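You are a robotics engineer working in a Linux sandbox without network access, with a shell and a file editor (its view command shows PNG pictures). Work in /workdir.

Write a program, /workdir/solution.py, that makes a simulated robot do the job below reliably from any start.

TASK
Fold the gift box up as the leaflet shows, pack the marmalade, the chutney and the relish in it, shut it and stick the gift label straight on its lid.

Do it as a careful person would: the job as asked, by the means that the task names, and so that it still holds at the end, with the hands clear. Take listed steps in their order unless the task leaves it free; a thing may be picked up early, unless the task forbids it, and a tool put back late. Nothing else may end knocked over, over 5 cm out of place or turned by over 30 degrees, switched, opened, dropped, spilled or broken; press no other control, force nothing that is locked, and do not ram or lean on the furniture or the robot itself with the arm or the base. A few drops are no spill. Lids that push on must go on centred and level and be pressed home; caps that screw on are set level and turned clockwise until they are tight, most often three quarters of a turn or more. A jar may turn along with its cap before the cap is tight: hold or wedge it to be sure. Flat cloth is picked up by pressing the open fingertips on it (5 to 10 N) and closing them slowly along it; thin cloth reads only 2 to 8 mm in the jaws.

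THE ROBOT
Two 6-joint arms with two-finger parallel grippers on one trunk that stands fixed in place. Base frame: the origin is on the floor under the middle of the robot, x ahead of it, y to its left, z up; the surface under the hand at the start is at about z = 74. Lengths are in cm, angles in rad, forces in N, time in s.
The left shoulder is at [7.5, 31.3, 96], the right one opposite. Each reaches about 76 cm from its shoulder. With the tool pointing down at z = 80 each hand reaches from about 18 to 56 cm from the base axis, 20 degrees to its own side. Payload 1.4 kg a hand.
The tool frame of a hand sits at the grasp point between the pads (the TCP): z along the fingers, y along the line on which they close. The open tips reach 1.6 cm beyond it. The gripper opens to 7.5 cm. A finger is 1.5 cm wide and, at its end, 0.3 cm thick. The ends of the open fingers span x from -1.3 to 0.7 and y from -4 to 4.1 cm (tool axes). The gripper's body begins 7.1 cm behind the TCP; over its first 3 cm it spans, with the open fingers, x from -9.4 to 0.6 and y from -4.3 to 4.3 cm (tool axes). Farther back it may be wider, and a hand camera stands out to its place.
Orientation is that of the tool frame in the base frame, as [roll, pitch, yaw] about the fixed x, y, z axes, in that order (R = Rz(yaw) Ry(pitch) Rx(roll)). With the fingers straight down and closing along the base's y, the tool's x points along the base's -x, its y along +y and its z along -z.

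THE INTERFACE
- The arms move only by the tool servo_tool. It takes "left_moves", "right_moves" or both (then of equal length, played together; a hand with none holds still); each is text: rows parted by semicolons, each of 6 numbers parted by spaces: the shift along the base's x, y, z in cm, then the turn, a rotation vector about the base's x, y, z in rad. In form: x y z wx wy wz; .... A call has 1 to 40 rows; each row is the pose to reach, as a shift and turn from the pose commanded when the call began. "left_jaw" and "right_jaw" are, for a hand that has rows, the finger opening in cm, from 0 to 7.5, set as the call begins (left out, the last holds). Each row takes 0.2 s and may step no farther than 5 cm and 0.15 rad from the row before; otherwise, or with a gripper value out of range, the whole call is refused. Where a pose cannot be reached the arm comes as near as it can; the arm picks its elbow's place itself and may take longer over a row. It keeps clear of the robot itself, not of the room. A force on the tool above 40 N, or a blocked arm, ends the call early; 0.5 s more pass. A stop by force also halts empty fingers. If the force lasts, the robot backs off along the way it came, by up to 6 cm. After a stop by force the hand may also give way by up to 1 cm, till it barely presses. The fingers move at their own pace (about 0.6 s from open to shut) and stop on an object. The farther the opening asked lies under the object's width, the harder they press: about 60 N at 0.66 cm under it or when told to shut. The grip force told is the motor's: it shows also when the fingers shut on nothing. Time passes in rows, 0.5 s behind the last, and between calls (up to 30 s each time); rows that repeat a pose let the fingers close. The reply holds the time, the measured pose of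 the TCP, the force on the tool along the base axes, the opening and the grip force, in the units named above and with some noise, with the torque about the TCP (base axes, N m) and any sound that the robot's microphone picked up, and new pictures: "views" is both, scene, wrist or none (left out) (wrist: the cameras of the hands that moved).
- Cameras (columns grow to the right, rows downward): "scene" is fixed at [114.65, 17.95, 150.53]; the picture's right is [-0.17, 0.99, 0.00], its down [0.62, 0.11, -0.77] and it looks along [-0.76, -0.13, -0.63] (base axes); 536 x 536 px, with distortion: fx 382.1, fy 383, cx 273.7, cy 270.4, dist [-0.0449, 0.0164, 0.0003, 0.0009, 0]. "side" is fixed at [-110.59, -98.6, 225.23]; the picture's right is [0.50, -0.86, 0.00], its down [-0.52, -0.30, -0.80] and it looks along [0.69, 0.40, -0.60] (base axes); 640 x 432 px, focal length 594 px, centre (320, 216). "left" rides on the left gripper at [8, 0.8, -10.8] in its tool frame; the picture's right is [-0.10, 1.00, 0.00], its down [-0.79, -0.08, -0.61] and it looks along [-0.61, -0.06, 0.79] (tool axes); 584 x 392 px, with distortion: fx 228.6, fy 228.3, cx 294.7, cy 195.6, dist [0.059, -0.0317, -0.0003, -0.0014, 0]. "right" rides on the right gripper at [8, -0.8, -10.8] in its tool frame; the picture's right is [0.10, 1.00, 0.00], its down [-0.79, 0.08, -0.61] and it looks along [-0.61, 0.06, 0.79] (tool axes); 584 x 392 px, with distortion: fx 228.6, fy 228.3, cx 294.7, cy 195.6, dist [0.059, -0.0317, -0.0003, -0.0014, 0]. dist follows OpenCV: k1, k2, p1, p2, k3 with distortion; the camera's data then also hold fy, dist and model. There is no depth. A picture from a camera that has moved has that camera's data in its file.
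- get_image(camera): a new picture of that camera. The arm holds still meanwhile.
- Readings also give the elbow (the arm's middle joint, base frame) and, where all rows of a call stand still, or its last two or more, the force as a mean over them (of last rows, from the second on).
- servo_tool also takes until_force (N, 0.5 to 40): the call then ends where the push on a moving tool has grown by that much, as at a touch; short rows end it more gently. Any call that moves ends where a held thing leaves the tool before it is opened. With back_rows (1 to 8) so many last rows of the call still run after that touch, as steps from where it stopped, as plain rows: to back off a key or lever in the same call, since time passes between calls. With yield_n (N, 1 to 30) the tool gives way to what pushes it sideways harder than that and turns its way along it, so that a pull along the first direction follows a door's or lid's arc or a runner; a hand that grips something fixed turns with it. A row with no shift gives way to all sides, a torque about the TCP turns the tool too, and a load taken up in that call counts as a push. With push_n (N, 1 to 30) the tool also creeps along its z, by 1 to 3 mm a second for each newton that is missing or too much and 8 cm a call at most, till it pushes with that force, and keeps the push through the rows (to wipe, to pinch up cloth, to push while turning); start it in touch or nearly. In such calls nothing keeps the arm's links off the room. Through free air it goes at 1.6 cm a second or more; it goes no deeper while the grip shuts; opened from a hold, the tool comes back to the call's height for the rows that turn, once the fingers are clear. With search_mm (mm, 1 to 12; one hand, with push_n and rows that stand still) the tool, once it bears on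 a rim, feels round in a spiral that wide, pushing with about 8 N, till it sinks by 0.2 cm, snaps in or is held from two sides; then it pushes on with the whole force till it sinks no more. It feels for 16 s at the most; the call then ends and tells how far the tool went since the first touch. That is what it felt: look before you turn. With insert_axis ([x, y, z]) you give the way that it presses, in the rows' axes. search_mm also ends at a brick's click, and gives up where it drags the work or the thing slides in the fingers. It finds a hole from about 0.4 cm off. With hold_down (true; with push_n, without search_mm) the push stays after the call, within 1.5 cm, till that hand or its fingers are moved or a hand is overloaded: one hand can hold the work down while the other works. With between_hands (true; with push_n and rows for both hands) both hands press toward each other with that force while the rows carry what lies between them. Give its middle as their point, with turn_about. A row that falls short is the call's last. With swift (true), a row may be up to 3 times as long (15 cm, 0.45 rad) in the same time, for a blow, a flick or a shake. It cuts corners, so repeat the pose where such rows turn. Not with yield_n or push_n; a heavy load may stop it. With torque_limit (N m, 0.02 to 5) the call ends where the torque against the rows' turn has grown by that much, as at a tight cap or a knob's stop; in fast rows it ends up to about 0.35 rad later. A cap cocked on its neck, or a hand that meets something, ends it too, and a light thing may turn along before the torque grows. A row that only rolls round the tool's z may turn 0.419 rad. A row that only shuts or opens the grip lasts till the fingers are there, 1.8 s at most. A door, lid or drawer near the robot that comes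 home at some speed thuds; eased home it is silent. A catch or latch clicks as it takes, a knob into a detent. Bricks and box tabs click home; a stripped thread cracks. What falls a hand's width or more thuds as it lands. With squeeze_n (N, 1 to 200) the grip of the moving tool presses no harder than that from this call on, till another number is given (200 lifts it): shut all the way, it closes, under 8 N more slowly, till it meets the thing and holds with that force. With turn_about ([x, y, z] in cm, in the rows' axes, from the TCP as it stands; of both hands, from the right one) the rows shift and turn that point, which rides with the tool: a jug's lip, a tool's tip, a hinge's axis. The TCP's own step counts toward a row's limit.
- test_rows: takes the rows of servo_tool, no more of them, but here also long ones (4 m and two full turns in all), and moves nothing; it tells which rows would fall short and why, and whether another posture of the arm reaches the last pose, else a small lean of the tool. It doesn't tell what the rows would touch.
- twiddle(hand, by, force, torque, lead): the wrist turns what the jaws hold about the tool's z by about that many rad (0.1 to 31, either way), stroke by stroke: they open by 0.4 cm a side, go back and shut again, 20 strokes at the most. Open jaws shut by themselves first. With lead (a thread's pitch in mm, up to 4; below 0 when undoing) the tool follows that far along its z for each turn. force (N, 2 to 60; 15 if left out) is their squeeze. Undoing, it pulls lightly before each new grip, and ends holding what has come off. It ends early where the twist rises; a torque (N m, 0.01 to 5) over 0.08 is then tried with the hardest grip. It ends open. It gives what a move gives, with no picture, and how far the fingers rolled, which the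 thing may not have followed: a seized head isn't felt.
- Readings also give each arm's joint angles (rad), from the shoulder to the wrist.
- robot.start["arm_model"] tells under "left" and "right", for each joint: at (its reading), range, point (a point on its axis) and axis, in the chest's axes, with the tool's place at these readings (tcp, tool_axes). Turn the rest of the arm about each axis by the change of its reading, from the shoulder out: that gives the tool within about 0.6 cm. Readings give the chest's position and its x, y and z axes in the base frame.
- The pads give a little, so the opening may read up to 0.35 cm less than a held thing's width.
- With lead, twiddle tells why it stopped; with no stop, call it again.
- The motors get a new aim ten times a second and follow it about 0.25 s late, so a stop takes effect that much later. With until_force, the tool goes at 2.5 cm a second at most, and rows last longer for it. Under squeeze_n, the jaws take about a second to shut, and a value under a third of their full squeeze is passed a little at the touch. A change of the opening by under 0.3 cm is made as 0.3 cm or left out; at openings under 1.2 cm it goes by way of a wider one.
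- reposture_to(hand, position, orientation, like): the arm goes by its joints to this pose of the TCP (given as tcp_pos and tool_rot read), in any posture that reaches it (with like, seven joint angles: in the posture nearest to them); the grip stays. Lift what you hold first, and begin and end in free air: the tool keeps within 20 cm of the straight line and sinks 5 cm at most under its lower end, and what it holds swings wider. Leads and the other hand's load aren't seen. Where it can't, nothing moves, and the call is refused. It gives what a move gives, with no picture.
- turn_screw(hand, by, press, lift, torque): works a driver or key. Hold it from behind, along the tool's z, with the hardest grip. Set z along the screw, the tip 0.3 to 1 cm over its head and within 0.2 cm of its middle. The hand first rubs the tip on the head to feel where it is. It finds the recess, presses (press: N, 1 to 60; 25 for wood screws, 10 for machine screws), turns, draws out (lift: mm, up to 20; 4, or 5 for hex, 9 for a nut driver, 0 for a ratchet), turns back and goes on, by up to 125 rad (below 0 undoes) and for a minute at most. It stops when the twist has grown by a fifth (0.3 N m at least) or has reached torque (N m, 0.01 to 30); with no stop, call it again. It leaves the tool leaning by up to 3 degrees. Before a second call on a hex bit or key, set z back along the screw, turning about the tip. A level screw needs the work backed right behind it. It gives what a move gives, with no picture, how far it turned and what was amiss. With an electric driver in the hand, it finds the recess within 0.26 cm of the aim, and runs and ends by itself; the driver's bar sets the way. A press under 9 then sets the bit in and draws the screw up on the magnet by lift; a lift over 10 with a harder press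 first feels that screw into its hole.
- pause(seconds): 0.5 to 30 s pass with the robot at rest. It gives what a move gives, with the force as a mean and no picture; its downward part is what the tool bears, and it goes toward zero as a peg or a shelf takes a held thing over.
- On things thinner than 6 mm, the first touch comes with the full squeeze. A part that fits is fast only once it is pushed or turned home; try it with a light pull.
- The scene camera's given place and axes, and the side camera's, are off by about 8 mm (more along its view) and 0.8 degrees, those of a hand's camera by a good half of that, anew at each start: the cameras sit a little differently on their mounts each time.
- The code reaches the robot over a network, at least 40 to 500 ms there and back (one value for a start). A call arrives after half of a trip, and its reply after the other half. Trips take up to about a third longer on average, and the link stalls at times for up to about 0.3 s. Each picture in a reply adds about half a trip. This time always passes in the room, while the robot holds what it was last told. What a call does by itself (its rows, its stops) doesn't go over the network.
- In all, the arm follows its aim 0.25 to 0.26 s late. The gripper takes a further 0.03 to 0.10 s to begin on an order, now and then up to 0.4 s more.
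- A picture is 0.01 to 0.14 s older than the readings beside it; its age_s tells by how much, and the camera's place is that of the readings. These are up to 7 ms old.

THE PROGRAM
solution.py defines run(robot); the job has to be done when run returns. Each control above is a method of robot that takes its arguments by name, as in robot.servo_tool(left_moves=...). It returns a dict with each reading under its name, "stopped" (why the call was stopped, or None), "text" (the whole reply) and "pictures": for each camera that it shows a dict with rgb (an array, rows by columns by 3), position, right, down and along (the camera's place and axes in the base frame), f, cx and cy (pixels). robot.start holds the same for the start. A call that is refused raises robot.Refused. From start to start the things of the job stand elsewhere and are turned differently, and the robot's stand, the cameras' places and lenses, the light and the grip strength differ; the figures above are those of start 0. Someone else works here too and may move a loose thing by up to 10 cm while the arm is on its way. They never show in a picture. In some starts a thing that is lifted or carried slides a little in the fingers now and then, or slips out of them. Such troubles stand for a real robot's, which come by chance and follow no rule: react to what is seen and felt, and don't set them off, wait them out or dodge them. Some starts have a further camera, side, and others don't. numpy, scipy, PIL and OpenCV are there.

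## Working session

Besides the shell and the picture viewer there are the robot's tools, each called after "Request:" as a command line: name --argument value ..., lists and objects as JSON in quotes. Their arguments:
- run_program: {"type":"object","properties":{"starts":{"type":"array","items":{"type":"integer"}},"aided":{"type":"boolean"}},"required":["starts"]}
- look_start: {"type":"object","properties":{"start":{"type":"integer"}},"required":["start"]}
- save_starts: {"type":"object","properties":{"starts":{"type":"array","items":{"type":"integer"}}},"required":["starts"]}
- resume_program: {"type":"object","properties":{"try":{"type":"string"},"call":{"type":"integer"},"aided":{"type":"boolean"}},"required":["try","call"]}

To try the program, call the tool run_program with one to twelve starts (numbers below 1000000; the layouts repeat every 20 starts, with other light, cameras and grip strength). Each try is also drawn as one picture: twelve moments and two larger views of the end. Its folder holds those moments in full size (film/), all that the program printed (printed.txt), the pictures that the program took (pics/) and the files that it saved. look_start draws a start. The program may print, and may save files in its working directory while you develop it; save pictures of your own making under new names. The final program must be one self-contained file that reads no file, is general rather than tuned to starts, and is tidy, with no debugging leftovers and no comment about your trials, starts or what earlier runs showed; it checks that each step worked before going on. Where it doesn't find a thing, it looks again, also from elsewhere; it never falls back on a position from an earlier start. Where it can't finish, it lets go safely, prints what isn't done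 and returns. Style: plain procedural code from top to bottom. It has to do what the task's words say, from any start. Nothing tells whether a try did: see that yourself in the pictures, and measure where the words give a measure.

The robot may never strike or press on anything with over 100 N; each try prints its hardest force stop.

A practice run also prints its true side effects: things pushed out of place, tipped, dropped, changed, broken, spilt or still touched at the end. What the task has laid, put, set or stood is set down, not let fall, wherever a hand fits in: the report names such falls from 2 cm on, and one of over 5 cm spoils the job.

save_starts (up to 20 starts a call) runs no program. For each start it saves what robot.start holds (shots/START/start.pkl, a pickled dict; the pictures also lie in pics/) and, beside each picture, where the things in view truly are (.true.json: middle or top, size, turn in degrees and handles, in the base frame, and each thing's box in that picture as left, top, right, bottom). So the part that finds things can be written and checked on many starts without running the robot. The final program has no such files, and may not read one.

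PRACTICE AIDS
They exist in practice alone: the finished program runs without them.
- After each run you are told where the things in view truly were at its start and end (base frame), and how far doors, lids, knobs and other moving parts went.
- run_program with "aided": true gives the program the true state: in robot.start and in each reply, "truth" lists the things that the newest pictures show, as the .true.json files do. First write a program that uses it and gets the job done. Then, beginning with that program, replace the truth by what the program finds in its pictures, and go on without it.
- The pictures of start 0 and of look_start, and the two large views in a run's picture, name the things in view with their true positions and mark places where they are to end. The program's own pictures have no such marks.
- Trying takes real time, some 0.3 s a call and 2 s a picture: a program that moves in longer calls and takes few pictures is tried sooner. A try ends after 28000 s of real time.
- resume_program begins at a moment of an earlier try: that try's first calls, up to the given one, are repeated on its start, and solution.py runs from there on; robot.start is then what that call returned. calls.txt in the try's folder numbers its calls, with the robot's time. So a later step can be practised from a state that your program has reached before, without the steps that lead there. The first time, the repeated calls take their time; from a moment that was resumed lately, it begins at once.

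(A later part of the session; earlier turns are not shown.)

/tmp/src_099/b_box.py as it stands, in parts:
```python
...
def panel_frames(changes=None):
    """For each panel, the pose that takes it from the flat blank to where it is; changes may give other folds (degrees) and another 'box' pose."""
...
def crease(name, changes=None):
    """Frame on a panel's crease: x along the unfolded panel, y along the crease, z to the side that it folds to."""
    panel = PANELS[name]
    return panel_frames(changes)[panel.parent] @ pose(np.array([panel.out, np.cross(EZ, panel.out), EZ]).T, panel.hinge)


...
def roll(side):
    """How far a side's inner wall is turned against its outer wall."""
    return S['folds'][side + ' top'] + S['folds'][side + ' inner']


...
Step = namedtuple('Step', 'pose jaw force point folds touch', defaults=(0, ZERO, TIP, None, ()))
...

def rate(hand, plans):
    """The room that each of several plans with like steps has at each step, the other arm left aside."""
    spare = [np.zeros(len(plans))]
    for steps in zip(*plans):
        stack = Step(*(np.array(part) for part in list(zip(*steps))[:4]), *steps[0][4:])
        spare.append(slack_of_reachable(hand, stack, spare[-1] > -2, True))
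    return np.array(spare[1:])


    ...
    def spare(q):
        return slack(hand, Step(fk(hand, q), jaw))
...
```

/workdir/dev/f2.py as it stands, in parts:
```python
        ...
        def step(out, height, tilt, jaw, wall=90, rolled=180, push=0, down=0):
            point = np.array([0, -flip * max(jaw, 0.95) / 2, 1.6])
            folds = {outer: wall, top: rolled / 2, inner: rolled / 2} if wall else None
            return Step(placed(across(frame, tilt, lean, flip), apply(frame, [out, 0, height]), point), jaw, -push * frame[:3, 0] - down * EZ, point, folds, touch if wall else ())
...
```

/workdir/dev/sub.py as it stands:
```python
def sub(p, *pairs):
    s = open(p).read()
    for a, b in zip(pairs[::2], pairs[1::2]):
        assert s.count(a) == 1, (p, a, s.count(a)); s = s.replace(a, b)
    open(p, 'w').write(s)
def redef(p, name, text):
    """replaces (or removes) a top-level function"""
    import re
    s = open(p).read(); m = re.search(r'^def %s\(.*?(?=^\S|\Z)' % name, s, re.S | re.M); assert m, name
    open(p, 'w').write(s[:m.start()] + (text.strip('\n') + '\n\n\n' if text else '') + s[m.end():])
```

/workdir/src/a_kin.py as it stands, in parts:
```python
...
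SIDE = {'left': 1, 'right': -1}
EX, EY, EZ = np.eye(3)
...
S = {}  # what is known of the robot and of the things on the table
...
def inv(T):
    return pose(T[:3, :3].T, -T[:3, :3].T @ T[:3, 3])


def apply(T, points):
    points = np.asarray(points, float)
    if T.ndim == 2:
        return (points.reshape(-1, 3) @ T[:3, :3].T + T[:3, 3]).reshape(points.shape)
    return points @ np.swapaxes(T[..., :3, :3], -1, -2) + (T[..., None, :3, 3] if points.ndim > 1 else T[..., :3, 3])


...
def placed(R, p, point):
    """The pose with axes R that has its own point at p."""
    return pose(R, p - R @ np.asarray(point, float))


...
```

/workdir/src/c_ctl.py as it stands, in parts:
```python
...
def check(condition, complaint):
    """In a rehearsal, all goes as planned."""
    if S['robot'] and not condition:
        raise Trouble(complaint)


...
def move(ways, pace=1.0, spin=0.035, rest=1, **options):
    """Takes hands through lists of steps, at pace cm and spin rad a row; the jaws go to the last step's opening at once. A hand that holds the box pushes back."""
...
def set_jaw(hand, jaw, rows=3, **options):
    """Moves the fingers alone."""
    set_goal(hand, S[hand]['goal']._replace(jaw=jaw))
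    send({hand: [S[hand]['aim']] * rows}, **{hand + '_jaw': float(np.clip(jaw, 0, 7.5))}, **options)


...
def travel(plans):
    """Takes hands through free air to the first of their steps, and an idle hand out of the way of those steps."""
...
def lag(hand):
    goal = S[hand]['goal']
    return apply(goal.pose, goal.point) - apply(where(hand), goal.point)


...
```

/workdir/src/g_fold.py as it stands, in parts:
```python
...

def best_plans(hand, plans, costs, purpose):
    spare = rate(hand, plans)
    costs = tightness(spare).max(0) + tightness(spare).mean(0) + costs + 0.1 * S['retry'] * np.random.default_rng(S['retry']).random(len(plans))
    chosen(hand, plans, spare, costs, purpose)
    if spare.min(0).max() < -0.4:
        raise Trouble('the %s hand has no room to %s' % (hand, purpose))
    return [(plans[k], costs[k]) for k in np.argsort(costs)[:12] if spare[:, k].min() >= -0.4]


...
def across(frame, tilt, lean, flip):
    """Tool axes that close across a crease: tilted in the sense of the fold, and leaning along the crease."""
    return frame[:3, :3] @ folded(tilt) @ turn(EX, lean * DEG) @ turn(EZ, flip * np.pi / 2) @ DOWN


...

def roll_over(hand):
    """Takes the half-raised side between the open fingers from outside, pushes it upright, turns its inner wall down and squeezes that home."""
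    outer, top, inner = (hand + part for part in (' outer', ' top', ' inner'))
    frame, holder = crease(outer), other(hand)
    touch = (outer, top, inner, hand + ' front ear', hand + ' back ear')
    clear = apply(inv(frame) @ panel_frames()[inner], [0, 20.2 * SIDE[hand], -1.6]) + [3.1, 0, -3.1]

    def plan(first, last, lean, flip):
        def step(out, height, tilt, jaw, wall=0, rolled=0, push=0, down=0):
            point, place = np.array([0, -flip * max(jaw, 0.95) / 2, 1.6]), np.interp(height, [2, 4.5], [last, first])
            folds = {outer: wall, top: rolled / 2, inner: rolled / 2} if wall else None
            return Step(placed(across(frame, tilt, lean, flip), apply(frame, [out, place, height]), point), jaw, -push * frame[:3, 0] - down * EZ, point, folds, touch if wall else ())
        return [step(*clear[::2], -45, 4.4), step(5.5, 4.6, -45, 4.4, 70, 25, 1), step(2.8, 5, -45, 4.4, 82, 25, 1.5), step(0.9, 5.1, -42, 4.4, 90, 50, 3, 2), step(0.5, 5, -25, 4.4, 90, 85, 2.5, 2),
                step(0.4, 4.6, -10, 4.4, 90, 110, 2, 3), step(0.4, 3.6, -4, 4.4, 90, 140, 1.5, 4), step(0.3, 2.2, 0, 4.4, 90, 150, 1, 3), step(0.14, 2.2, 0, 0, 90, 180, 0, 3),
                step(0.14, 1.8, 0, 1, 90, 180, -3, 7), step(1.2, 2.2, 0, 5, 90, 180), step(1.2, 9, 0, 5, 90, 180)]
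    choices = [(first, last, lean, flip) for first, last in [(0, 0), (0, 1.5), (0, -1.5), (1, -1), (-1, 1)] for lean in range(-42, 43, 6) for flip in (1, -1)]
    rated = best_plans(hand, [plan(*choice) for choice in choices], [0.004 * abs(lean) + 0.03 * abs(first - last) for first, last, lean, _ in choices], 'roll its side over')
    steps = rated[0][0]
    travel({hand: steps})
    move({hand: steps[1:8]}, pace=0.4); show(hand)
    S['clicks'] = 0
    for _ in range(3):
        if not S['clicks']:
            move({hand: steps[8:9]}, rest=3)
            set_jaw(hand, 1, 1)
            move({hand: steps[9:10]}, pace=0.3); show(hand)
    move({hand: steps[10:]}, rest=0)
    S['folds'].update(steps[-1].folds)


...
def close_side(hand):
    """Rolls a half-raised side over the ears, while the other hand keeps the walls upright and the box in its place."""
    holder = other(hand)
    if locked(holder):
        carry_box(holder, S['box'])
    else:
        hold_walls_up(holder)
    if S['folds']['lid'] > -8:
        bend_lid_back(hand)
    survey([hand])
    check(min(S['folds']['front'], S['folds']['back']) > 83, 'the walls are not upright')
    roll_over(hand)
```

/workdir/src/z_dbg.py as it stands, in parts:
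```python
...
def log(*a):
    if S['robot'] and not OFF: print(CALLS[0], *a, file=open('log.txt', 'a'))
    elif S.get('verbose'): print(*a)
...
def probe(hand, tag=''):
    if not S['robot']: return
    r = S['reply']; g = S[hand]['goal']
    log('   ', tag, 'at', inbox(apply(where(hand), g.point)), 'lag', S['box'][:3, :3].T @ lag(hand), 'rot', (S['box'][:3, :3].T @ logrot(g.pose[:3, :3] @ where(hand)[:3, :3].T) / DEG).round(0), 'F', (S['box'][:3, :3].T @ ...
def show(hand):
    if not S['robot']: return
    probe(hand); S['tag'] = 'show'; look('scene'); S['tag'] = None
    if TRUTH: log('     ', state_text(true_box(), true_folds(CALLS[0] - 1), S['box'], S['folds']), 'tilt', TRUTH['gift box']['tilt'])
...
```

Request:
resume_program --try "102_start6" --call 354 --aided true

```text
start 6: the program ran to its end; ended at 666 s after 18 calls; force stops 0; side effects: jam box is still touched; jam box right front ear is still touched; jam box right back ear is still touched; picture: runs/103_start6/film.png
truly, at the start (base frame, cm): gift box middle [41.3, -3.1, 74.1], turned -89.0 degrees; marmalade middle [39.5, 31.5, 76.7], turned -92.0 degrees; gift box inside top [41.7, -3.0, 74.3], turned -89.0 degrees; chutney middle [47.7, 32.5, 76.7], turned -83.0 degrees; relish middle [55.8, 33.5, 76.7], turned -74.0 degrees; gift label middle [53.3, -37.6, 81.5], turned -80.0 degrees; gift box left inner wall middle [40.9, 17.1, 74.1], turned to 0.0 degrees (shut 90.0, open 0.0); gift box left wall top middle [41.0, 13.6, 74.1], turned to 0.0 degrees (shut 90.0, open 0.0); gift box left front ear middle [32.3, 8.7, 74.1], turned to -0.0 degrees (shut 90.0, open 0.0); gift box left outer wall middle [41.0, 10.0, 74.1], turned to -0.0 degrees (shut 90.0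, open 0.0); label feeder middle [57.3, -36.9, 77.7], turned -80.0 degrees; jar tray middle [47.7, 32.5, 74.6], turned -83.0 degrees; gift box right inner wall middle [41.8, -23.3, 74.1], turned to 0.0 degrees (shut 90.0, open 0.0); gift box left back ear middle [49.8, 9.1, 74.1], turned to 0.0 degrees (shut 90.0, open 0.0); gift box right wall top middle [41.7, -19.7, 74.1], turned to 0.0 degrees (shut 90.0, open 0.0); gift box front wall middle [32.4, -3.3, 74.1], turned to 0.0 degrees (shut 90.0, open 0.0)
truly, at the end (base frame, cm): gift box middle [40.2, -1.3, 74.1], turned -80.0 degrees; marmalade middle [39.5, 31.5, 76.7], turned -92.0 degrees; gift box inside top [40.6, -1.2, 74.3], turned -80.0 degrees; chutney middle [47.7, 32.5, 76.7], turned -83.0 degrees; relish middle [55.8, 33.5, 76.7], turned -74.0 degrees; gift label middle [53.3, -37.6, 81.5], turned -80.0 degrees; gift box left front ear middle [35.4, 7.5, 77.3], turned to 89.9 degrees (shut 90.0, open 0.0); gift box left outer wall middle [38.5, 8.4, 77.4], turned to 90.3 degrees (shut 90.0, open 0.0); gift box left inner wall middle [38.7, 7.7, 77.6], turned to 100.0 degrees (shut 90.0, open 0.0); gift box left wall top middle [38.6, 8.0, 80.7], turned to 79.3 degrees (shut 90.0, open 0.0); gift box right back ear middle [44.9, -10.1, 77.2], turned to 89.1 degrees (shut 90.0, open 0.0); gift box left back ear middle [41.6, 8.6, 77.2], turned to 89.9 degrees (shut 90.0, open 0.0); gift box right front ear middle [38.7, -11.1, 77.3], turned to 91.1 degrees (shut 90.0, open 0.0); gift box right outer wall middle [42.5, -14.2, 74.2], turned to 0.8 degrees (shut 90.0, open 0.0); gift box right lid wing middle [49.7, -10.9, 85.7], turned to 0.0 degrees (shut 90.0, open 0.0); gift box back wall middle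 [45.7, -0.3, 77.4], turned to 91.2 degrees (shut 90.0, open 0.0)
truly, parts that move: gift box left inner wall turns from 90 (shut) to 0 (open) degrees: 0 at the start, 0 to 114.1 on the way, 100 at the end; gift box left wall top turns from 90 (shut) to 0 (open) degrees: 0 at the start, -3 to 79.9 on the way, 79.3 at the end; gift box left front ear turns from 90 (shut) to 0 (open) degrees: -0 at the start, -6.5 to 154.4 on the way, 89.9 at the end; gift box left outer wall turns from 90 (shut) to 0 (open) degrees: -0 at the start, -0.4 to 91 on the way, 90.3 at the end; gift box right inner wall turns from 90 (shut) to 0 (open) degrees: 0 at the start, 0 to 38.9 on the way, 13.5 at the end; gift box left back ear turns from 90 (shut) to 0 (open) degrees: 0 at the start, -1.3 to 147 on the way, 89.9 at the end; gift box right wall top turns from 90 (shut) to 0 (open) degrees: 0 at the start, -0.4 to 0.4 on the way, 0.1 at the end; gift box front wall turns from 90 (shut) to 0 (open) degrees: 0 at the start, 0 to 138.4 on the way, 88.3 at the end
real 73 cpu 2 jobs 0
```

```bash
cd /workdir && cat > l2 <<'EOF'
#!/bin/bash
d=$(ls -d /workdir/runs/* | tail -1); grep -v 'unseen\|tight:\|glance\|reposture' $d/log.txt | sed -E 's/ +/ /g; s/\[ /[/g; s/(\([-0-9. ]+z[-+0-9]+ x[-+0-9]+\)) \(.*/\1/; s/ tilt 0//; s/([a-z]=-?[0-9]+)\([-0-9]+\)/\1/g; s/([0-9])\. /\1 /g; s/\.\]/]/g' | cut -c1-${1:-170}
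EOF
chmod +x l2; ./l2
```

```text
grep: /workdir/runs/dry9.pkl/log.txt: Not a directory
```

```bash
cd /workdir && sed -i 's#runs/\* #runs/[0-9]*_start* #' l2 && ./l2
```

```text
335 ## > q0.56 40 -1 10 (-0.1 -0.2 -1) lbe=89 lfe=89 rbe=80 rfe=95 TRUE rfe=89
335 roll l 0.37 (0.0 13.8 6.3 z+4-6-6 x-8-3-3)
338 at [0.04 9.96 3.69] lag [-0.04 0.26 0.05] rot [0 0 -1] F [-0 3 3] gap 4.4 0.2
339 40 -1 10 (-0.1 0.1 0) li=66 lo=90 lt=65 rbe=85 rfe=88
340 at [0.1 10.07 3.57] lag [-0.1 -0.11 0.17] rot [-0 0 -0] F [-2 2 4] gap 0.87 25.1
341 40 -1 10 (-0.1 0.1 1) li=114 lo=90 lt=66 rbe=86 rfe=88
342 at [-0.1 10.07 3.57] lag [0.1 -0.11 0.17] rot [1 -1 -2] F [-4 10 11] gap 0.94 55.9
343 40 -1 10 (-0.1 0.1 1) li=114 lo=90 lt=66 rbe=86 rfe=88
344 at [-0.14 10.05 3.87] lag [0.14 -0.09 -0.13] rot [2 -1 -2] F [-4 13 12] gap 1.17 56.0
345 40 -1 10 (-0.1 0.1 0) li=113 lo=90 lt=67 rbe=88 rfe=90 tilt 1
346 !! heard: click, click
346 at [-0.1 10.01 4.02] lag [0.1 -0.05 -0.28] rot [2 -1 -2] F [-4 15 13] gap 1.53 56.0
347 40 -1 10 (-0.1 -0.0 0) li=100 lo=90 lt=80 rbe=88 rfe=91 tilt 1
348 at [-1.45 10.42 1.34] lag [1.45 -0.46 2.4 ] rot [-1 -4 -1] F [-1 2 2] gap 4.03 0.1
349 40 -1 10 (-0.1 -0.0 0) li=100 lo=90 lt=79 rbe=89
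```

```bash
cd /workdir && cat > dev/v.py <<'EOF'
def variant(hand, steps, step):
    move({hand: steps[1:8]}, pace=0.4)
    move({hand: [step(0.14, 2.2, 0, 0, down=3)]}, rest=3)
    move({hand: [step(0.14, 2.2, -12, 0, down=3)]}, rest=3); show(hand)
    set_jaw(hand, 1.6, 1)
    move({hand: [step(0.14, 5, 0, 1.6, down=0)]})
    set_jaw(hand, 0, 1); show(hand)
    for tilt in (7, 14, 21, 28):
        move({hand: [step(0.14, 4.8, tilt, 0, down=10)]}); show(hand)
        if S['clicks']: break
    move({hand: [step(0.14, 4.8, 0, 0)]})
    set_jaw(hand, 4); show(hand)
EOF
cat dev/f2.py dev/v.py > /tmp/f.py; ./go /tmp/f.py 102_start6/c331
```

```text
(no output)
```

Request:
resume_program --try "102_start6" --call 354 --aided true

```text
start 6: the program ran to its end; ended at 678 s after 25 calls; force stops 0; side effects: jam box left side is still touched; jam box left inner is still touched; jam box right front ear is still touched; jam box right back ear is still touched; picture: runs/104_start6/film.png
truly, at the start (base frame, cm): gift box middle [41.3, -3.1, 74.1], turned -89.0 degrees; marmalade middle [39.5, 31.5, 76.7], turned -92.0 degrees; gift box inside top [41.7, -3.0, 74.3], turned -89.0 degrees; chutney middle [47.7, 32.5, 76.7], turned -83.0 degrees; relish middle [55.8, 33.5, 76.7], turned -74.0 degrees; gift label middle [53.3, -37.6, 81.5], turned -80.0 degrees; gift box left inner wall middle [40.9, 17.1, 74.1], turned to 0.0 degrees (shut 90.0, open 0.0); gift box left wall top middle [41.0, 13.6, 74.1], turned to 0.0 degrees (shut 90.0, open 0.0); gift box left front ear middle [32.3, 8.7, 74.1], turned to -0.0 degrees (shut 90.0, open 0.0); gift box left outer wall middle [41.0, 10.0, 74.1], turned to -0.0 degrees (shut 90.0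, open 0.0); label feeder middle [57.3, -36.9, 77.7], turned -80.0 degrees; jar tray middle [47.7, 32.5, 74.6], turned -83.0 degrees; gift box right inner wall middle [41.8, -23.3, 74.1], turned to 0.0 degrees (shut 90.0, open 0.0); gift box left back ear middle [49.8, 9.1, 74.1], turned to 0.0 degrees (shut 90.0, open 0.0); gift box right wall top middle [41.7, -19.7, 74.1], turned to 0.0 degrees (shut 90.0, open 0.0); gift box front wall middle [32.4, -3.3, 74.1], turned to 0.0 degrees (shut 90.0, open 0.0)
truly, at the end (base frame, cm): gift box middle [39.2, 0.7, 75.2], turned -80.0 degrees; marmalade middle [39.5, 31.5, 76.7], turned -92.0 degrees; gift box inside top [39.6, 0.7, 75.3], turned -80.0 degrees; chutney middle [47.7, 32.5, 76.7], turned -83.0 degrees; relish middle [55.8, 33.5, 76.7], turned -74.0 degrees; gift label middle [53.3, -37.6, 81.5], turned -80.0 degrees; gift box left inner wall middle [38.0, 7.7, 80.4], turned to 91.4 degrees (shut 90.0, open 0.0); gift box left outer wall middle [37.6, 10.1, 79.5], turned to 87.2 degrees (shut 90.0, open 0.0); gift box left wall top middle [37.7, 9.6, 82.9], turned to 53.3 degrees (shut 90.0, open 0.0); gift box left front ear middle [34.3, 9.1, 79.5], turned to 89.1 degrees (shut 90.0, open 0.0); gift box left back ear middle [40.8, 10.2, 79.3], turned to 89.3 degrees (shut 90.0, open 0.0); gift box right back ear middle [44.5, -9.5, 77.2], turned to 63.3 degrees (shut 90.0, open 0.0); gift box right front ear middle [37.6, -9.9, 77.4], turned to 82.7 degrees (shut 90.0, open 0.0); gift box right outer wall middle [41.5, -12.2, 74.1], turned to 6.1 degrees (shut 90.0, open 0.0); gift box right lid wing middle [49.1, -10.1, 85.5], turned to 0.0 degrees (shut 90.0, open 0.0); gift box right wall top middle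 [42.1, -15.7, 74.2], turned to 0.3 degrees (shut 90.0, open 0.0)
truly, parts that move: gift box left inner wall turns from 90 (shut) to 0 (open) degrees: 0 at the start, 0 to 120.7 on the way, 91.4 at the end; gift box left wall top turns from 90 (shut) to 0 (open) degrees: 0 at the start, 0 to 78.5 on the way, 53.3 at the end; gift box left front ear turns from 90 (shut) to 0 (open) degrees: -0 at the start, -0 to 90 on the way, 89.1 at the end; gift box left outer wall turns from 90 (shut) to 0 (open) degrees: -0 at the start, -0 to 90.4 on the way, 87.2 at the end; gift box right inner wall turns from 90 (shut) to 0 (open) degrees: 0 at the start, 0 to 13.5 on the way, 13.5 at the end; gift box left back ear turns from 90 (shut) to 0 (open) degrees: 0 at the start, 0 to 90 on the way, 89.3 at the end; gift box right wall top turns from 90 (shut) to 0 (open) degrees: 0 at the start, 0 to 0.3 on the way, 0.3 at the end; gift box front wall turns from 90 (shut) to 0 (open) degrees: 0 at the start, 0 to 90.7 on the way, 88.4 at the end
real 105 cpu 2 jobs 0
```

```bash
cd /workdir && ./l2
```

```text
335 ## > q0.56 40 -1 10 (-0.1 -0.2 -1) lbe=89 lfe=89 rfe=95 TRUE rfe=89
335 roll l 0.37 (-0.0 13.8 6.3 z+4-6-6 x-8-3-3)
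340 at [-0.69 11.63 1.81] lag [0.69 -1.67 0.53] rot [-6 -0 1] F [5 -11 3] gap 1.05 55.7
341 39 1 10 (-0.8 2.0 0) li=121 lo=90 lt=58 rbe=72 rfe=86
344 at [-0.95 11.77 4.2 ] lag [0.95 -1.81 0.94] rot [-4 -2 -0] F [-1 2 0] gap 0.88 55.8
345 39 1 10 (-0.9 2.0 1) li=119 lo=90 lt=61 rbe=70 rfe=85 ro=7 tilt 7
346 at [-1.06 11.61 3.96] lag [1.06 -1.65 0.98] rot [-2 -3 -2] F [-3 9 8] gap 0.87 55.9
347 39 1 10 (-0.9 2.0 1) li=116 lo=90 lt=64 rbe=70 rfe=84 ro=7 tilt 7
348 at [-0.97 11.4 5.13] lag [0.97 -1.44 -0.19] rot [-0 -3 -3] F [-6 15 14] gap 0.95 55.9
349 39 0 10 (-0.8 1.9 1) li=114 lo=90 lt=65 rbe=70 rfe=85 ro=10 tilt 10
350 at [-0.74 10.93 6.66] lag [0.74 -0.97 -1.72] rot [1 -2 -3] F [-7 16 20] gap 1.09 56.3
351 39 0 10 (-0.7 1.8 0) li=112 lo=90 lt=68 rbe=71 rfe=85 ro=15 tilt 15
352 at [-0.76 10.82 7.31] lag [0.76 -0.86 -2.37] rot [1 -2 -3] F [-7 16 22] gap 1.48 56.1
353 39 0 10 (-0.7 1.7 0) li=102 lo=90 lt=78 rbe=72 rfe=85 ro=17 tilt 17
355 at [-0.2 10.12 4.77] lag [0.2 -0.16 0.17] rot [0 -1 1] F [2 -2 -2] gap 3.98 0.7
356 39 1 10 (-0.8 2.1 0) li=91 lo=87 lt=53 rbe=63 rfe=83 ro=6 tilt 6
```

```bash
cd /workdir && cat > dev/v.py <<'EOF'
def variant(hand, steps, step):
    move({hand: steps[1:8]}, pace=0.4)
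    move({hand: [step(0.14, 2.2, 0, 0, down=3)]}, rest=3)
    set_jaw(hand, 1.4, 1)
    move({hand: [step(0.14, 4.2, 0, 1.4, down=0)]})
    set_jaw(hand, 0, 1, squeeze_n=15); show(hand)
    for tilt in (8, 16, 22, 28):
        move({hand: [step(0.14, 4.2, tilt, 0, down=8)]}); show(hand)
        if S['clicks']: break
    move({hand: [step(0.14, 4.2, 0, 2.5)]}); show(hand)
EOF
cat dev/f2.py dev/v.py > /tmp/f.py; ./go /tmp/f.py 102_start6/c331
```

```text
(no output)
```

Request:
resume_program --try "102_start6" --call 354 --aided true

```text
start 6: the program ran to its end; ended at 674 s after 22 calls; force stops 0; side effects: jam box left side is still touched; jam box left inner is still touched; jam box right front ear is still touched; jam box right back ear is still touched; picture: runs/105_start6/film.png
truly, at the start (base frame, cm): gift box middle [41.3, -3.1, 74.1], turned -89.0 degrees; marmalade middle [39.5, 31.5, 76.7], turned -92.0 degrees; gift box inside top [41.7, -3.0, 74.3], turned -89.0 degrees; chutney middle [47.7, 32.5, 76.7], turned -83.0 degrees; relish middle [55.8, 33.5, 76.7], turned -74.0 degrees; gift label middle [53.3, -37.6, 81.5], turned -80.0 degrees; gift box left inner wall middle [40.9, 17.1, 74.1], turned to 0.0 degrees (shut 90.0, open 0.0); gift box left wall top middle [41.0, 13.6, 74.1], turned to 0.0 degrees (shut 90.0, open 0.0); gift box left front ear middle [32.3, 8.7, 74.1], turned to -0.0 degrees (shut 90.0, open 0.0); gift box left outer wall middle [41.0, 10.0, 74.1], turned to -0.0 degrees (shut 90.0, open 0.0); label feeder middle [57.3, -36.9, 77.7], turned -80.0 degrees; jar tray middle [47.7, 32.5, 74.6], turned -83.0 degrees; gift box right inner wall middle [41.8, -23.3, 74.1], turned to 0.0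 degrees (shut 90.0, open 0.0); gift box left back ear middle [49.8, 9.1, 74.1], turned to 0.0 degrees (shut 90.0, open 0.0); gift box right wall top middle [41.7, -19.7, 74.1], turned to 0.0 degrees (shut 90.0, open 0.0); gift box front wall middle [32.4, -3.3, 74.1], turned to 0.0 degrees (shut 90.0, open 0.0)
truly, at the end (base frame, cm): gift box middle [40.2, -1.3, 74.2], turned -80.0 degrees; marmalade middle [39.5, 31.5, 76.7], turned -92.0 degrees; gift box inside top [40.6, -1.2, 74.3], turned -80.0 degrees; chutney middle [47.7, 32.5, 76.7], turned -83.0 degrees; relish middle [55.8, 33.5, 76.7], turned -74.0 degrees; gift label middle [53.3, -37.6, 81.5], turned -80.0 degrees; gift box left inner wall middle [38.8, 6.6, 78.2], turned to 105.5 degrees (shut 90.0, open 0.0); gift box left wall top middle [38.5, 8.2, 80.9], turned to 50.3 degrees (shut 90.0, open 0.0); gift box left outer wall middle [38.4, 8.4, 77.5], turned to 89.5 degrees (shut 90.0, open 0.0); gift box left front ear middle [35.3, 7.5, 77.4], turned to 89.5 degrees (shut 90.0, open 0.0); gift box left back ear middle [41.5, 8.6, 77.3], turned to 89.5 degrees (shut 90.0, open 0.0); gift box right back ear middle [44.8, -10.0, 77.2], turned to 91.2 degrees (shut 90.0, open 0.0); gift box right front ear middle [38.6, -11.1, 77.3], turned to 93.2 degrees (shut 90.0, open 0.0); gift box right outer wall middle [42.5, -14.2, 74.2], turned to 0.8 degrees (shut 90.0, open 0.0); gift box right lid wing middle [49.6, -10.9, 85.7], turned to 0.0 degrees (shut 90.0, open 0.0); gift box back wall middle [45.7, -0.3, 77.4], turned to 91.4 degrees (shut 90.0, open 0.0)
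truly, parts that move: gift box left inner wall turns from 90 (shut) to 0 (open) degrees: 0 at the start, 0 to 120.1 on the way, 105.5 at the end; gift box left wall top turns from 90 (shut) to 0 (open) degrees: 0 at the start, 0 to 64.7 on the way, 50.3 at the end; gift box left front ear turns from 90 (shut) to 0 (open) degrees: -0 at the start, -0 to 90 on the way, 89.5 at the end; gift box left outer wall turns from 90 (shut) to 0 (open) degrees: -0 at the start, -0 to 90.4 on the way, 89.5 at the end; gift box right inner wall turns from 90 (shut) to 0 (open) degrees: 0 at the start, 0 to 13.5 on the way, 13.5 at the end; gift box left back ear turns from 90 (shut) to 0 (open) degrees: 0 at the start, 0 to 90 on the way, 89.5 at the end; gift box right wall top turns from 90 (shut) to 0 (open) degrees: 0 at the start, 0 to 0.1 on the way, 0.1 at the end; gift box front wall turns from 90 (shut) to 0 (open) degrees: 0 at the start, 0 to 90.7 on the way, 88.3 at the end
real 79 cpu 2 jobs 0
```

```bash
cd /workdir && ./l2
```

```text
335 ## > q0.55 40 -1 10 (-0.1 -0.2 -1) lbe=89 lfe=89 rfe=95 TRUE rfe=89
335 roll l 0.40 (-0.0 13.8 6.3 z+4-6-6 x-8-3-3)
342 at [-0.13 9.92 4 ] lag [0.13 0.04 0.34] rot [0 -0 -1] F [-1 0 -5] gap 0.92 10.2
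343 40 -1 10 (-0.1 0.0 0) li=120 lo=90 lt=59 rbe=89 rfe=91 tilt 2
344 at [-0.26 10.02 3.41] lag [0.26 -0.06 0.93] rot [1 -1 -2] F [-2 7 5] gap 1.05 18.6
345 40 -1 10 (-0.1 0.0 0) li=119 lo=90 lt=60 rbe=90
346 at [-0.31 10.27 3.4 ] lag [0.31 -0.31 0.94] rot [1 -2 -3] F [-2 8 6] gap 1.56 19.0
347 40 -1 10 (-0.1 0.0 1) li=119 lo=90 lt=61 rbe=90
348 at [-0.28 10.27 3.45] lag [0.28 -0.31 0.89] rot [2 -2 -3] F [-1 9 7] gap 1.97 18.5
349 40 -1 10 (-0.1 -0.1 0) li=118 lo=90 lt=61 rbe=90
350 at [-0.27 10.28 3.41] lag [0.27 -0.32 0.93] rot [2 -2 -3] F [-1 11 7] gap 2.41 19.2
351 40 -1 10 (-0.1 -0.1 1) li=118 lo=90 lt=61 rbe=91
352 at [-0.51 9.85 3.92] lag [0.51 0.11 0.42] rot [0 -2 1] F [2 -5 -2] gap 2.45 1.1
353 40 -1 10 (-0.1 -0.1 1) li=106 lo=90 lt=50 rbe=91
```

```bash
cd /workdir && cat > dev/v.py <<'EOF'
def variant(hand, steps, step):
    move({hand: steps[1:8]}, pace=0.4)
    move({hand: [step(0.14, 2.2, 0, 0, down=3)]}, rest=3)
    set_jaw(hand, 1.4, 1)
    move({hand: [step(0.14, 5.6, 0, 1.4, down=0)]})
    set_jaw(hand, 0, 1); show(hand)
    for tilt in (8, 16, 22, 28):
        move({hand: [step(0.14, 5.3, tilt, 0, down=8)]}); show(hand)
        if S['clicks']: break
    move({hand: [step(0.14, 5, 0, 2.5)]}); show(hand)
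EOF
cat dev/f2.py dev/v.py > /tmp/f.py; ./go /tmp/f.py 102_start6/c331
```

```text
(no output)
```

Request:
resume_program --try "102_start6" --call 354 --aided true

```text
start 6: the program ran to its end; ended at 679 s after 22 calls; force stops 0; side effects: jam box left side is still touched; jam box right front ear is still touched; jam box right back ear is still touched; picture: runs/106_start6/film.png
truly, at the start (base frame, cm): gift box middle [41.3, -3.1, 74.1], turned -89.0 degrees; marmalade middle [39.5, 31.5, 76.7], turned -92.0 degrees; gift box inside top [41.7, -3.0, 74.3], turned -89.0 degrees; chutney middle [47.7, 32.5, 76.7], turned -83.0 degrees; relish middle [55.8, 33.5, 76.7], turned -74.0 degrees; gift label middle [53.3, -37.6, 81.5], turned -80.0 degrees; gift box left inner wall middle [40.9, 17.1, 74.1], turned to 0.0 degrees (shut 90.0, open 0.0); gift box left wall top middle [41.0, 13.6, 74.1], turned to 0.0 degrees (shut 90.0, open 0.0); gift box left front ear middle [32.3, 8.7, 74.1], turned to -0.0 degrees (shut 90.0, open 0.0); gift box left outer wall middle [41.0, 10.0, 74.1], turned to -0.0 degrees (shut 90.0, open 0.0); label feeder middle [57.3, -36.9, 77.7], turned -80.0 degrees; jar tray middle [47.7, 32.5, 74.6], turned -83.0 degrees; gift box right inner wall middle [41.8, -23.3, 74.1], turned to 0.0 degrees (shut 90.0, open 0.0); gift box left back ear middle [49.8, 9.1, 74.1], turned to 0.0 degrees (shut 90.0, open 0.0); gift box right wall top middle [41.7, -19.7, 74.1], turned to 0.0 degrees (shut 90.0, open 0.0); gift box front wall middle [32.4, -3.3, 74.1], turned to 0.0 degrees (shut 90.0, open 0.0)
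truly, at the end (base frame, cm): gift box middle [40.1, -1.3, 74.1], turned -79.0 degrees; marmalade middle [39.5, 31.5, 76.7], turned -92.0 degrees; gift box inside top [40.5, -1.2, 74.3], turned -79.0 degrees; chutney middle [47.7, 32.5, 76.7], turned -83.0 degrees; relish middle [55.8, 33.5, 76.7], turned -74.0 degrees; gift label middle [53.3, -37.6, 81.5], turned -80.0 degrees; gift box left wall top middle [38.4, 8.0, 80.7], turned to 77.8 degrees (shut 90.0, open 0.0); gift box left inner wall middle [38.4, 7.7, 77.6], turned to 101.5 degrees (shut 90.0, open 0.0); gift box left outer wall middle [38.3, 8.4, 77.4], turned to 90.3 degrees (shut 90.0, open 0.0); gift box left front ear middle [35.2, 7.5, 77.3], turned to 89.8 degrees (shut 90.0, open 0.0); gift box right back ear middle [44.9, -9.9, 77.2], turned to 91.9 degrees (shut 90.0, open 0.0); gift box left back ear middle [41.4, 8.6, 77.2], turned to 89.8 degrees (shut 90.0, open 0.0); gift box right front ear middle [38.6, -11.0, 77.3], turned to 94.3 degrees (shut 90.0, open 0.0); gift box right outer wall middle [42.5, -14.1, 74.2], turned to 0.6 degrees (shut 90.0, open 0.0); gift box right lid wing middle [49.7, -10.8, 85.7], turned to 0.0 degrees (shut 90.0, open 0.0); gift box back wall middle [45.6, -0.2, 77.4], turned to 91.2 degrees (shut 90.0, open 0.0)
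truly, parts that move: gift box left inner wall turns from 90 (shut) to 0 (open) degrees: 0 at the start, 0 to 120.7 on the way, 101.5 at the end; gift box left wall top turns from 90 (shut) to 0 (open) degrees: 0 at the start, 0 to 80.6 on the way, 77.8 at the end; gift box left front ear turns from 90 (shut) to 0 (open) degrees: -0 at the start, -0 to 90 on the way, 89.8 at the end; gift box left outer wall turns from 90 (shut) to 0 (open) degrees: -0 at the start, -0 to 90.4 on the way, 90.3 at the end; gift box right inner wall turns from 90 (shut) to 0 (open) degrees: 0 at the start, 0 to 13.5 on the way, 13.5 at the end; gift box left back ear turns from 90 (shut) to 0 (open) degrees: 0 at the start, 0 to 90 on the way, 89.8 at the end; gift box right wall top turns from 90 (shut) to 0 (open) degrees: 0 at the start, 0 to 0.1 on the way, 0.1 at the end; gift box front wall turns from 90 (shut) to 0 (open) degrees: 0 at the start, 0 to 90.7 on the way, 88.3 at the end
real 84 cpu 2 jobs 0
```

```bash
cd /workdir && ./l2
```

```text
335 ## > q0.56 40 -1 10 (-0.1 -0.2 -1) lbe=89 lfe=89 rfe=95 TRUE rfe=89
335 roll l 0.36 (-0.0 13.8 6.3 z+4-6-6 x-8-3-3)
342 at [0.09 9.99 5.53] lag [-0.09 -0.03 0.21] rot [-0 0 -1] F [0 -1 -0] gap 0.88 16.5
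343 40 -1 10 (-0.2 0.2 1) li=121 lo=90 lt=57 rbe=90 tilt 2
344 at [-0.06 10.16 4.89] lag [0.06 -0.2 0.55] rot [2 -1 -2] F [-1 8 7] gap 0.94 55.8
345 40 -1 10 (-0.2 0.2 1) li=120 lo=90 lt=59 rbe=90
346 at [-0.04 9.94 5.49] lag [0.04 0.02 -0.05] rot [3 -1 -2] F [-3 11 10] gap 1.17 56.1
347 40 -1 10 (-0.2 0.2 1) li=113 lo=90 lt=67 rbe=92 tilt 2
348 at [-0.03 10 5.5 ] lag [0.03 -0.04 -0.06] rot [3 -1 -3] F [-3 11 10] gap 1.41 56.7
349 40 -1 10 (-0.2 0.1 1) li=104 lo=90 lt=76 rbe=92 tilt 2
350 !! heard: click, click
350 at [-0.07 9.91 5.73] lag [0.07 0.05 -0.29] rot [3 -1 -3] F [-2 12 12] gap 1.63 55.6
351 40 -1 10 (-0.1 0.1 1) li=100 lo=90 lt=81 rbe=92 tilt 3
352 at [-0.16 9.81 4.99] lag [0.16 0.15 0.15] rot [0 -1 1] F [3 -4 -1] gap 2.57 0.3
353 40 -1 11 (-0.2 -0.0 1) li=102 lo=90 lt=78 rbe=92
```

```bash
cd /workdir
cat > /tmp/e.py <<'EOF'
exec(open('dev/sub.py').read())
redef('src/g_fold.py', 'roll_over', '''def roll_over(hand):
    """Takes the half-raised side between the open fingers from outside, pushes it upright and turns its inner wall down. Then the hand grips both walls and leans inward, which shears the inner one down till its tabs click."""
    outer, top, inner = (hand + part for part in (' outer', ' top', ' inner'))
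    frame, touch = crease(outer), (outer, top, inner, hand + ' front ear', hand + ' back ear')
    bent = np.interp(roll(hand), [35, 90], [0, 1])
    clear = apply(inv(frame) @ panel_frames()[inner], [0, 20.2 * SIDE[hand], -1.6]) + [3.1 + 2.5 * bent, 0, -3.1 - bent]

    def plan(first, last, lean, flip):
        def step(out, height, tilt, jaw, wall=90, rolled=180, push=0, down=0):
            point, place = np.array([0, -flip * max(jaw, 0.95) / 2, 1.6]), np.interp(rolled, [110, 140], [first, last])
            folds = {outer: wall, top: rolled / 2, inner: rolled / 2} if wall else None
            return Step(placed(across(frame, tilt, lean, flip), apply(frame, [out, place, height]), point), jaw, -push * frame[:3, 0] - down * EZ, point, folds, touch if wall else ())
        return [step(*clear[::2], -45, 4.4, 0, 0), step(5.5, 4.6 - bent, -45, 4.4, 70, 25, 1), step(2.8, 5 - bent, -45, 4.4, 82, 25, 1.5), step(0.9, 5.1 - bent / 2, -42, 4.4, 90, 50, 3, 2),
                step(0.5, 5 - bent / 2, -25, 4.4, 90, 85, 2.5, 2), step(0.4, 4.6 - bent / 2, -10, 4.4, 90, 110, 2, 3), step(0.4, 3.5, -4, 4.4, 90, 140, 1.5, 4), step(0.14, 3.7, 0, 0, down=2),
                step(0.35, 5.5, 0, 1.4), step(0.14, 5.5, 0, 0)] + [step(0.14, 5.2, tilt, 0, down=9) for tilt in (18, 26, 33)] + [step(1.2, 5.5, 10, 4), step(1.2, 9, 0, 4)]
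    choices = [(first, last, lean, flip) for first, last in [(0, 0), (0, 1.5), (0, -1.5), (1, -1), (-1, 1)] for lean in range(-42, 43, 6) for flip in (1, -1)]
    steps = best_plans(hand, [plan(*choice) for choice in choices], [0.004 * abs(lean) + 0.03 * abs(first - last) for first, last, lean, _ in choices], 'roll its side over', False)[0][0]
    travel({hand: steps})
    move({hand: steps[1:7]}, pace=0.4); show(hand)
    check(lag(hand)[2] > -1.5, 'the fingers are caught on top of the wall')
    S['clicks'] = 0
    for step in steps[7:8] + 3 * steps[8:13]:
        if not S['clicks']:
            move({hand: [step]}, rest=1 + 2 * (step.jaw != S[hand]['goal'].jaw)); probe(hand)
    show(hand)
    set_jaw(hand, 4, 1)
    move({hand: steps[13:]}, spin=0.07, rest=0)
    S['folds'].update(steps[-1].folds)
''')
sub('src/g_fold.py', "def best_plans(hand, plans, costs, purpose):\n    spare = rate(hand, plans)", "def best_plans(hand, plans, costs, purpose, alone=True):\n    spare = rate(hand, plans, alone)",
 "for k in np.argsort(costs)[:12] if spare[:, k].min() >= -0.4]", "for k in np.argsort(costs) if spare[:, k].min() >= -0.4][:12]", "['back']) > 83", "['back']) > 80")
sub('src/b_box.py', '''def rate(hand, plans):
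    """The room that each of several plans with like steps has at each step, the other arm left aside."""''', '''def rate(hand, plans, alone):
    """The room that each of several plans with like steps has at each step; alone leaves the other arm aside."""''', "spare[-1] > -2, True)", "spare[-1] > -2, alone)")
EOF
python3 /tmp/e.py; grep -n 'rate(' src/*.py dev/*.py | grep -v enumerate | cut -c1-120; ./lg 102 15 200 | tail -12; ./lg 102 5 160 | grep -B6 -A3 '!!'
```

```text
src/b_box.py:200:def rate(hand, plans, alone):
src/e_see.py:163:def calibrate():
src/g_fold.py:37:    spare = rate(hand, plans, alone)
dev/cal.py:59:def calibrate():
dev/e3.py:4:        calibrate()
dev/e8.py:21:        calibrate(); save_state('cal'); S['showbox'] = 1
dev/f1.py:2:    find_things(calibrate()); log('box', state_text(S['box'], {}, true_box(), {}) if TRUTH else '')
64 pinch the left inner l 0.34 (-0.4 20.1 1.3 z+1-1-9 x-9-0-1)
68 glance 0.66 [0.01 -0.06]
69 toe [-0.05 0.09 -0.29]
72 gaps 6.42 5.97 foot 0.04
81 ## > q0.67 30 -16 -14 (0.0 0.2 -0) 
81 ## 138s pinch_up r tuck
81 pinch the tuck r 0.20 (26.0 -5.5 1.1 z-1+0-9 x-0+9+0)
85 glance 0.72 [-0.2 0.13]
86 toe [-0.2 -0.05 0.15]
89 gaps 6.54 5.19 foot -0.48
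92 !! right hand out of reach, approached as far as the arm can: row 13 (row 13: the arm would meet the robot's body; short by 1.7 cm and 0.14 rad)
94 {'reposture_to': (12, 16), 'servo_tool': (44, 241), 'left': (11, 15), 'right': (12, 15), 'scene': (8, 10), 'side': (7, 7)}
76 gaps 6.97 5.78 foot 0.01
85 ## > q0.59 34 8 24 (-0.0 -0.1 0) front=8(13)
85 ## 140s pinch_up l front
85 pinch the front l 0.30 (-8.9 -3.0 1.3 z+1-0-9 x+0+9+0)
90 glance 0.64 [-0.11 0.03]
91 toe [-0.09 -0.05 -0.2 ]
94 !! stopped stopped in row 18 (left hand): the force on the tool passed its limit at 40 N (the readings are from
96 ## 164s TROUBLE a move ended early: stopped in row 18 (left hand): the force on the tool passed its limit at 40 N (the readings are from after the stop); the
104 ## > q0.57 34 8 24 (0.5 -0.1 0) front=13(8)
104 ## 170s sweep_over r front
```

```bash
cd /workdir && cat dev/ps.py | head -20; python3 dev/ps.py 102 | cut -c1-150 | head -5;  cat > dev/js.py <<'EOF'
import sys,glob,re
for f in sorted(glob.glob('runs/%s_start*/log.txt'%sys.argv[1]),key=lambda f:int(f.split('start')[1].split('/')[0])):
    out=[]
    for l in open(f):
        w=l.split()
        if len(w)>3 and w[1]=='##' and w[2].endswith('s'):
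            n={'pinch_up':'p','sweep_over':'sw','raise_back':'RB','fold_ear':'','raise_side':'RS','close_side':'CS','move':'mv','pack_jar':'J','shut_lid':'SH','press_lid':'PL','move_label':'LB','push_over':'PO'}.get(w[3],w[3])
            if n=='TROUBLE': out.append('!%s[%s]'%(w[0],' '.join(w[5:9])))
            elif n=='mv': out.append('mv')
            elif n in('p','','J'): out.append(n+w[5][:3])
            else: out.append(n+w[4])
        elif 'click' in l and '!!' in l: out.append('*')
    print(f.split('start')[1].split('/')[0]+':',' '.join(out))
EOF
python3 dev/js.py 102
```

```text
import re,sys,glob
for f in sorted(glob.glob('/workdir/runs/%s_start*/log.txt'%sys.argv[1])):
    L=open(f).read().split('\n'); 
    for i,l in enumerate(L):
        if 's pinch_up' in l:
            blk=[]
            for m in L[i+1:]:
                blk.append(m)
                if '> q' in m: break
            t=' '.join(blk); t=re.sub(' +',' ',t).replace('[ ','[')
            try: print(f.split('start')[1].split('/')[0], l.split('pinch_up ')[1], re.search(r'z[-+0-9]+',t)[0], re.search(r'toe \[(\S+) \S+ (\S+?) ?\]',t).groups(), re.search(r'gaps (.*?foot \S+)',t)[1], re.search(r'> q\S+ \S+ \S+ \S+ (.*)',t)[1][:45])
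            except Exception as e: print('?',t[:80])
0 l li z-2-1-9 ('-0.01', '-0.26') 6.78 5.44 foot -0.20 (-0.1 0.1 -0) li=0(13)
0 l li z-2-1-9 ('0.12', '-0.28') 6.46 5.92 foot -0.13 (-0.1 -0.0 0) 
0 r ri z-0+1-9 ('0.16', '0.09') 6.50 5.95 foot 0.04 (0.0 -0.1 0) 
0 l front z+1-4-8 ('-0.06', '-0.36') 6.11 5.86 foot 0.75 (-0.2 -0.0 -0) front=-0(13)
0 l front z+1-4-8 ('-0.08', '-0.37') 6.02 5.73 foot 0.66 (-0.2 -0.0 -0) front=-1(13)
0: pli pli pri mv pfro pfro pfro pfro pfro pfro swl ptuc ptuc RBr lfe lbe rbe rbe mv rfe rfe mv RSl CSl RSr CSr !536[walls are not upright] CSr !556[walls are not upright] CSr !576[walls are not upright]
1: pri mv pli pfro pfro ptuc RBr mv swl swl lfe rfe
5: pli pri pfro pfro !96[move ended early: stopped] swr ptuc RBl lfe
6: pli pri pfro pfro swl mv ptuc ptuc RBl lbe rfe rbe mv lfe lfe RSl CSl CSl CSl rfe CSl CSl CSl CSl RSr
7: pli pri ptuc pfro pfro ptuc RBr mv swl lfe lfe lbe rfe
8: pli pri pfro pfro pfro swl mv ptuc ptuc ptuc RBl lfe lbe lbe rfe rfe rbe mv RSl CSl * RSr CSr CSr !520[move ended early: stopped] CSr CSr !595[move ended early: stopped] CSr !636[move ended early: stopped]
9: pli pri pfro pfro swr ptuc mv RBl lfe lbe rfe ptuc ptuc ptuc ptuc ptuc ptuc ptuc
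10: pli pri pfro !78[move ended early: stopped] pfro swr ptuc ptuc RBl lfe lbe rfe rfe rbe mv RSl CSl CSl rfe rfe mv CSl rfe CSl CSl CSl !653[move ended early: stopped] mv CSl rfe mv CSl
11: pli pri pfro pfro swl mv ptuc ptuc RBr lfe lfe rbe mv lbe rfe rfe RSl CSl CSl *
12: pli mv pri ptuc mv pfro pfro swr pfro swl mv RBl rfe rfe mv lfe lfe lbe mv rbe mv RSl CSl CSl CSl CSl !622[move ended early: stopped] CSl rfe rfe
13: pli pri pri pfro pfro swl ptuc RBr lfe lbe lbe !236[box has been moved] lbe rfe !262[right hand finds no] rfe
15: pri mv pli ptuc
```

```bash
cd /workdir && python3 dev/ps.py 102 | grep -v ' [lr]i ' | grep -v '^9 . tuck' | sed -E "s/[',]//g" | cut -c1-110; ./lg 102 13 200 | awk '$1>=232 && $1<=243'
```

```text
0 l front z+1-4-8 (-0.06 -0.36) 6.11 5.86 foot 0.75 (-0.2 -0.0 -0) front=-0(13)
0 l front z+1-4-8 (-0.08 -0.37) 6.02 5.73 foot 0.66 (-0.2 -0.0 -0) front=-1(13)
0 l front z+1-4-8 (-0.04 -0.38) 6.27 5.76 foot 0.64 (-0.2 -0.0 -0) front=-0(13)
0 l front z+1-4-8 (-0.37 -0.35) 5.95 5.66 foot 0.97 (-0.3 -0.0 0) front=-1(13)
0 l front z+1-4-8 (-0.15 -0.35) 6.78 5.98 foot -0.27 (-0.3 -0.0 0) front=8(13)
0 l front z+1-4-8 (-0.08 -0.36) 6.21 5.92 foot 0.50 (-0.3 -0.0 -0) 
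0 r tuck z-1-0-9 (0.13 0.27) 6.14 5.18 foot -0.05 (-0.3 0.1 0) tuck=7(13)
0 r tuck z-1+2-9 (-0.01 0.15) 6.02 5.47 foot -0.23 (0.1 -0.0 0) 
1 r front z+1-1-9 (0.06 0.09) 6.69 6.07 foot 0.09 (-0.2 -0.1 0) front=8(13)
1 r front z+1-1-9 (-0.15 0.09) 6.65 5.95 foot -0.07 (-0.1 0.1 -0) 
1 r tuck z-1+1-9 (-0.09 0.32) 6.24 5.39 foot -0.36 (-0.3 0.1 -0) 
? 67 pinch the front l 0.30 (-8.9 -6.0 1.3 z+1-0-9 x+0+9+0) (-8.9 -6.0 0.1 z+0-0-9
10 l front z+1-0-9 (-0.06 -0.13) 6.65 6.04 foot 0.01 (-0.0 0.0 0) 
10 l tuck z-1-3-9 (-0.09 0.24) 6.45 5.10 foot -0.36 (0.0 0.0 0) tuck=0(13)
10 l tuck z-1-3-9 (-0.11 0.07) 6.17 5.29 foot -0.26 (-0.0 -0.0 0) 
11 l front z+1-4-8 (0.14 -0.06) 6.43 5.89 foot 0.60 (0.4 -0.1 -1) front=0(13)
11 l front z+1-3-9 (0.03 -0.14) 6.40 6.14 foot 0.66 (0.1 0.0 -0) 
11 r tuck z-1+1-9 (-0.1 -0.14) 6.43 5.12 foot -0.50 (-0.2 0.0 -0) tuck=6(13)
11 r tuck z-1+2-9 (-0.13 -0.06) 6.34 5.31 foot -0.46 (-0.3 -0.0 -0) 
12 r tuck z-1+4-8 (-0.44 0.06) 5.63 5.37 foot 0.41 (0.1 -0.0 -0) 
12 r front z+1+4-8 (-0.38 -0.04) 5.88 5.67 foot 1.34 (0.1 0.0 1) front=-0(13)
12 r front z+1+4-8 (-0.16 -0.26) 6.59 6.04 foot -0.03 (0.2 0.0 0) 
12 l front z+1+0-9 (-0.28 -0.16) 6.56 5.82 foot -0.22 (-0.1 -0.0 -0) 
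13 r front z+1-0-9 (0. 0.18) 6.75 5.92 foot 0.07 (-0.1 0.1 -0) front=4(13)
13 r front z+1+1-9 (0.02 0.12) 6.72 6.11 foot 0.16 (-0.1 0.1 -0) 
13 r tuck z-1+2-9 (-0.4 0.2) 5.50 5.44 foot 0.33 (0.1 -0.0 -0) 
? 81 pinch the tuck r 0.20 (26.0 -5.5 1.1 z-1+0-9 x-0+9+0) (26.0 -5.5 0.0 z-0-0-9 
5 l front z+1+0-9 (0. -0.22) 6.97 5.78 foot 0.01 (-0.0 -0.1 0) front=8(13)
? 85 pinch the front l 0.30 (-8.9 -3.0 1.3 z+1-0-9 x+0+9+0) (-8.8 -3.0 0.1 z+0-0-9
5 l tuck z-1-2-9 (-0.17 -0.16) 6.50 5.38 foot -0.45 (-0.3 -0.2 0) 
6 l front z+1-3-9 (-0.02 -0.08) 6.68 6.05 foot 0.50 (0.2 -0.1 -0) front=9(13)
6 l front z+1-4-8 (0.21 -0.09) 6.27 6.09 foot 0.71 (-0.2 -0.0 0) 
6 l tuck z-1-2-9 (0.09 0.02) 6.21 5.24 foot -0.17 (-0.1 0.0 0) tuck=9(13)
6 l tuck z-1-3-9 (-0.02 0.01) 6.21 5.53 foot -0.27 (-0.1 0.0 0) 
7 r tuck z-1+2-9 (-0.23 -0.02) 6.19 5.01 foot -0.17 (-0.4 0.0 -0) tuck=6(13)
7 r front z+1-1-9 (0.05 -0.22) 6.73 5.89 foot 0.13 (0.0 0.1 -0) front=6(13)
7 r front z+1-1-9 (-0.04 -0.22) 6.75 6.03 foot -0.01 (-0.0 0.1 -0) 
7 r tuck z-1+3-9 (-0.12 0.12) 6.33 5.47 foot -0.44 (-0.1 -0.0 -0) 
8 l front z+1-1-9 (-0.02 -0.12) 6.88 5.71 foot 0.26 (-0.1 -0.0 0) front=-0(13)
8 l front z+1-2-9 (-0.06 -0.15) 6.77 6.01 foot 0.33 (0.2 -0.1 0) front=7(13)
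8 l front z+1-1-9 (-0.01 -0.11) 6.53 6.01 foot 0.32 (0.0 -0.0 0) 
8 l tuck z-1-3-9 (0.05 -0.03) 6.37 5.18 foot -0.38 (0.1 -0.0 -0) tuck=0(13)
8 l tuck z-1-3-9 (-0.22 -0.03) 6.41 5.09 foot -0.47 (0.0 -0.0 0) tuck=8(13)
8 l tuck z-1-3-9 (-0.09 0.01) 6.32 5.47 foot -0.46 (-0.0 -0.0 0) 
9 l front z+1-1-9 (0.07 0.09) 6.60 6.00 foot 0.30 (-0.0 -0.0 0) front=5(13)
9 l front z+1-1-9 (-0.06 0.06) 6.58 6.04 foot 0.13 (0.0 -0.0 0) front=12(16)
? 368 {reposture_to: (40 41) servo_tool: (180 1090) left: (40 38) rig
232 ## > q0.49 31 -11 3 (-3.9 -0.9 23) lbe=18(83) lw=20(0) rw=-9(0)
232 ## 560s fold_ear l lbe
232 push 0 l 0.27 (6.3 12.9 2.6 z+1-6-6 x-7-5+3)
232 hold r 0.48 (3.6 -4.3 0.4 z+2+5-7 x+5-7-4)
236 glance 0.43 [-0.2 0.46] [-1.57 0.71]
236 ## 574s TROUBLE the box has been moved
243 ## > q0.51 31 -11 -2 (0.6 -0.7 -4) 
243 ## 586s fold_ear l lbe
243 push 0 l 0.32 (6.5 12.9 2.5 z-0-6-7 x-8-3+3)
243 hold r 0.48 (3.5 -4.3 0.4 z+1+6-7 x+5-6-4)
```

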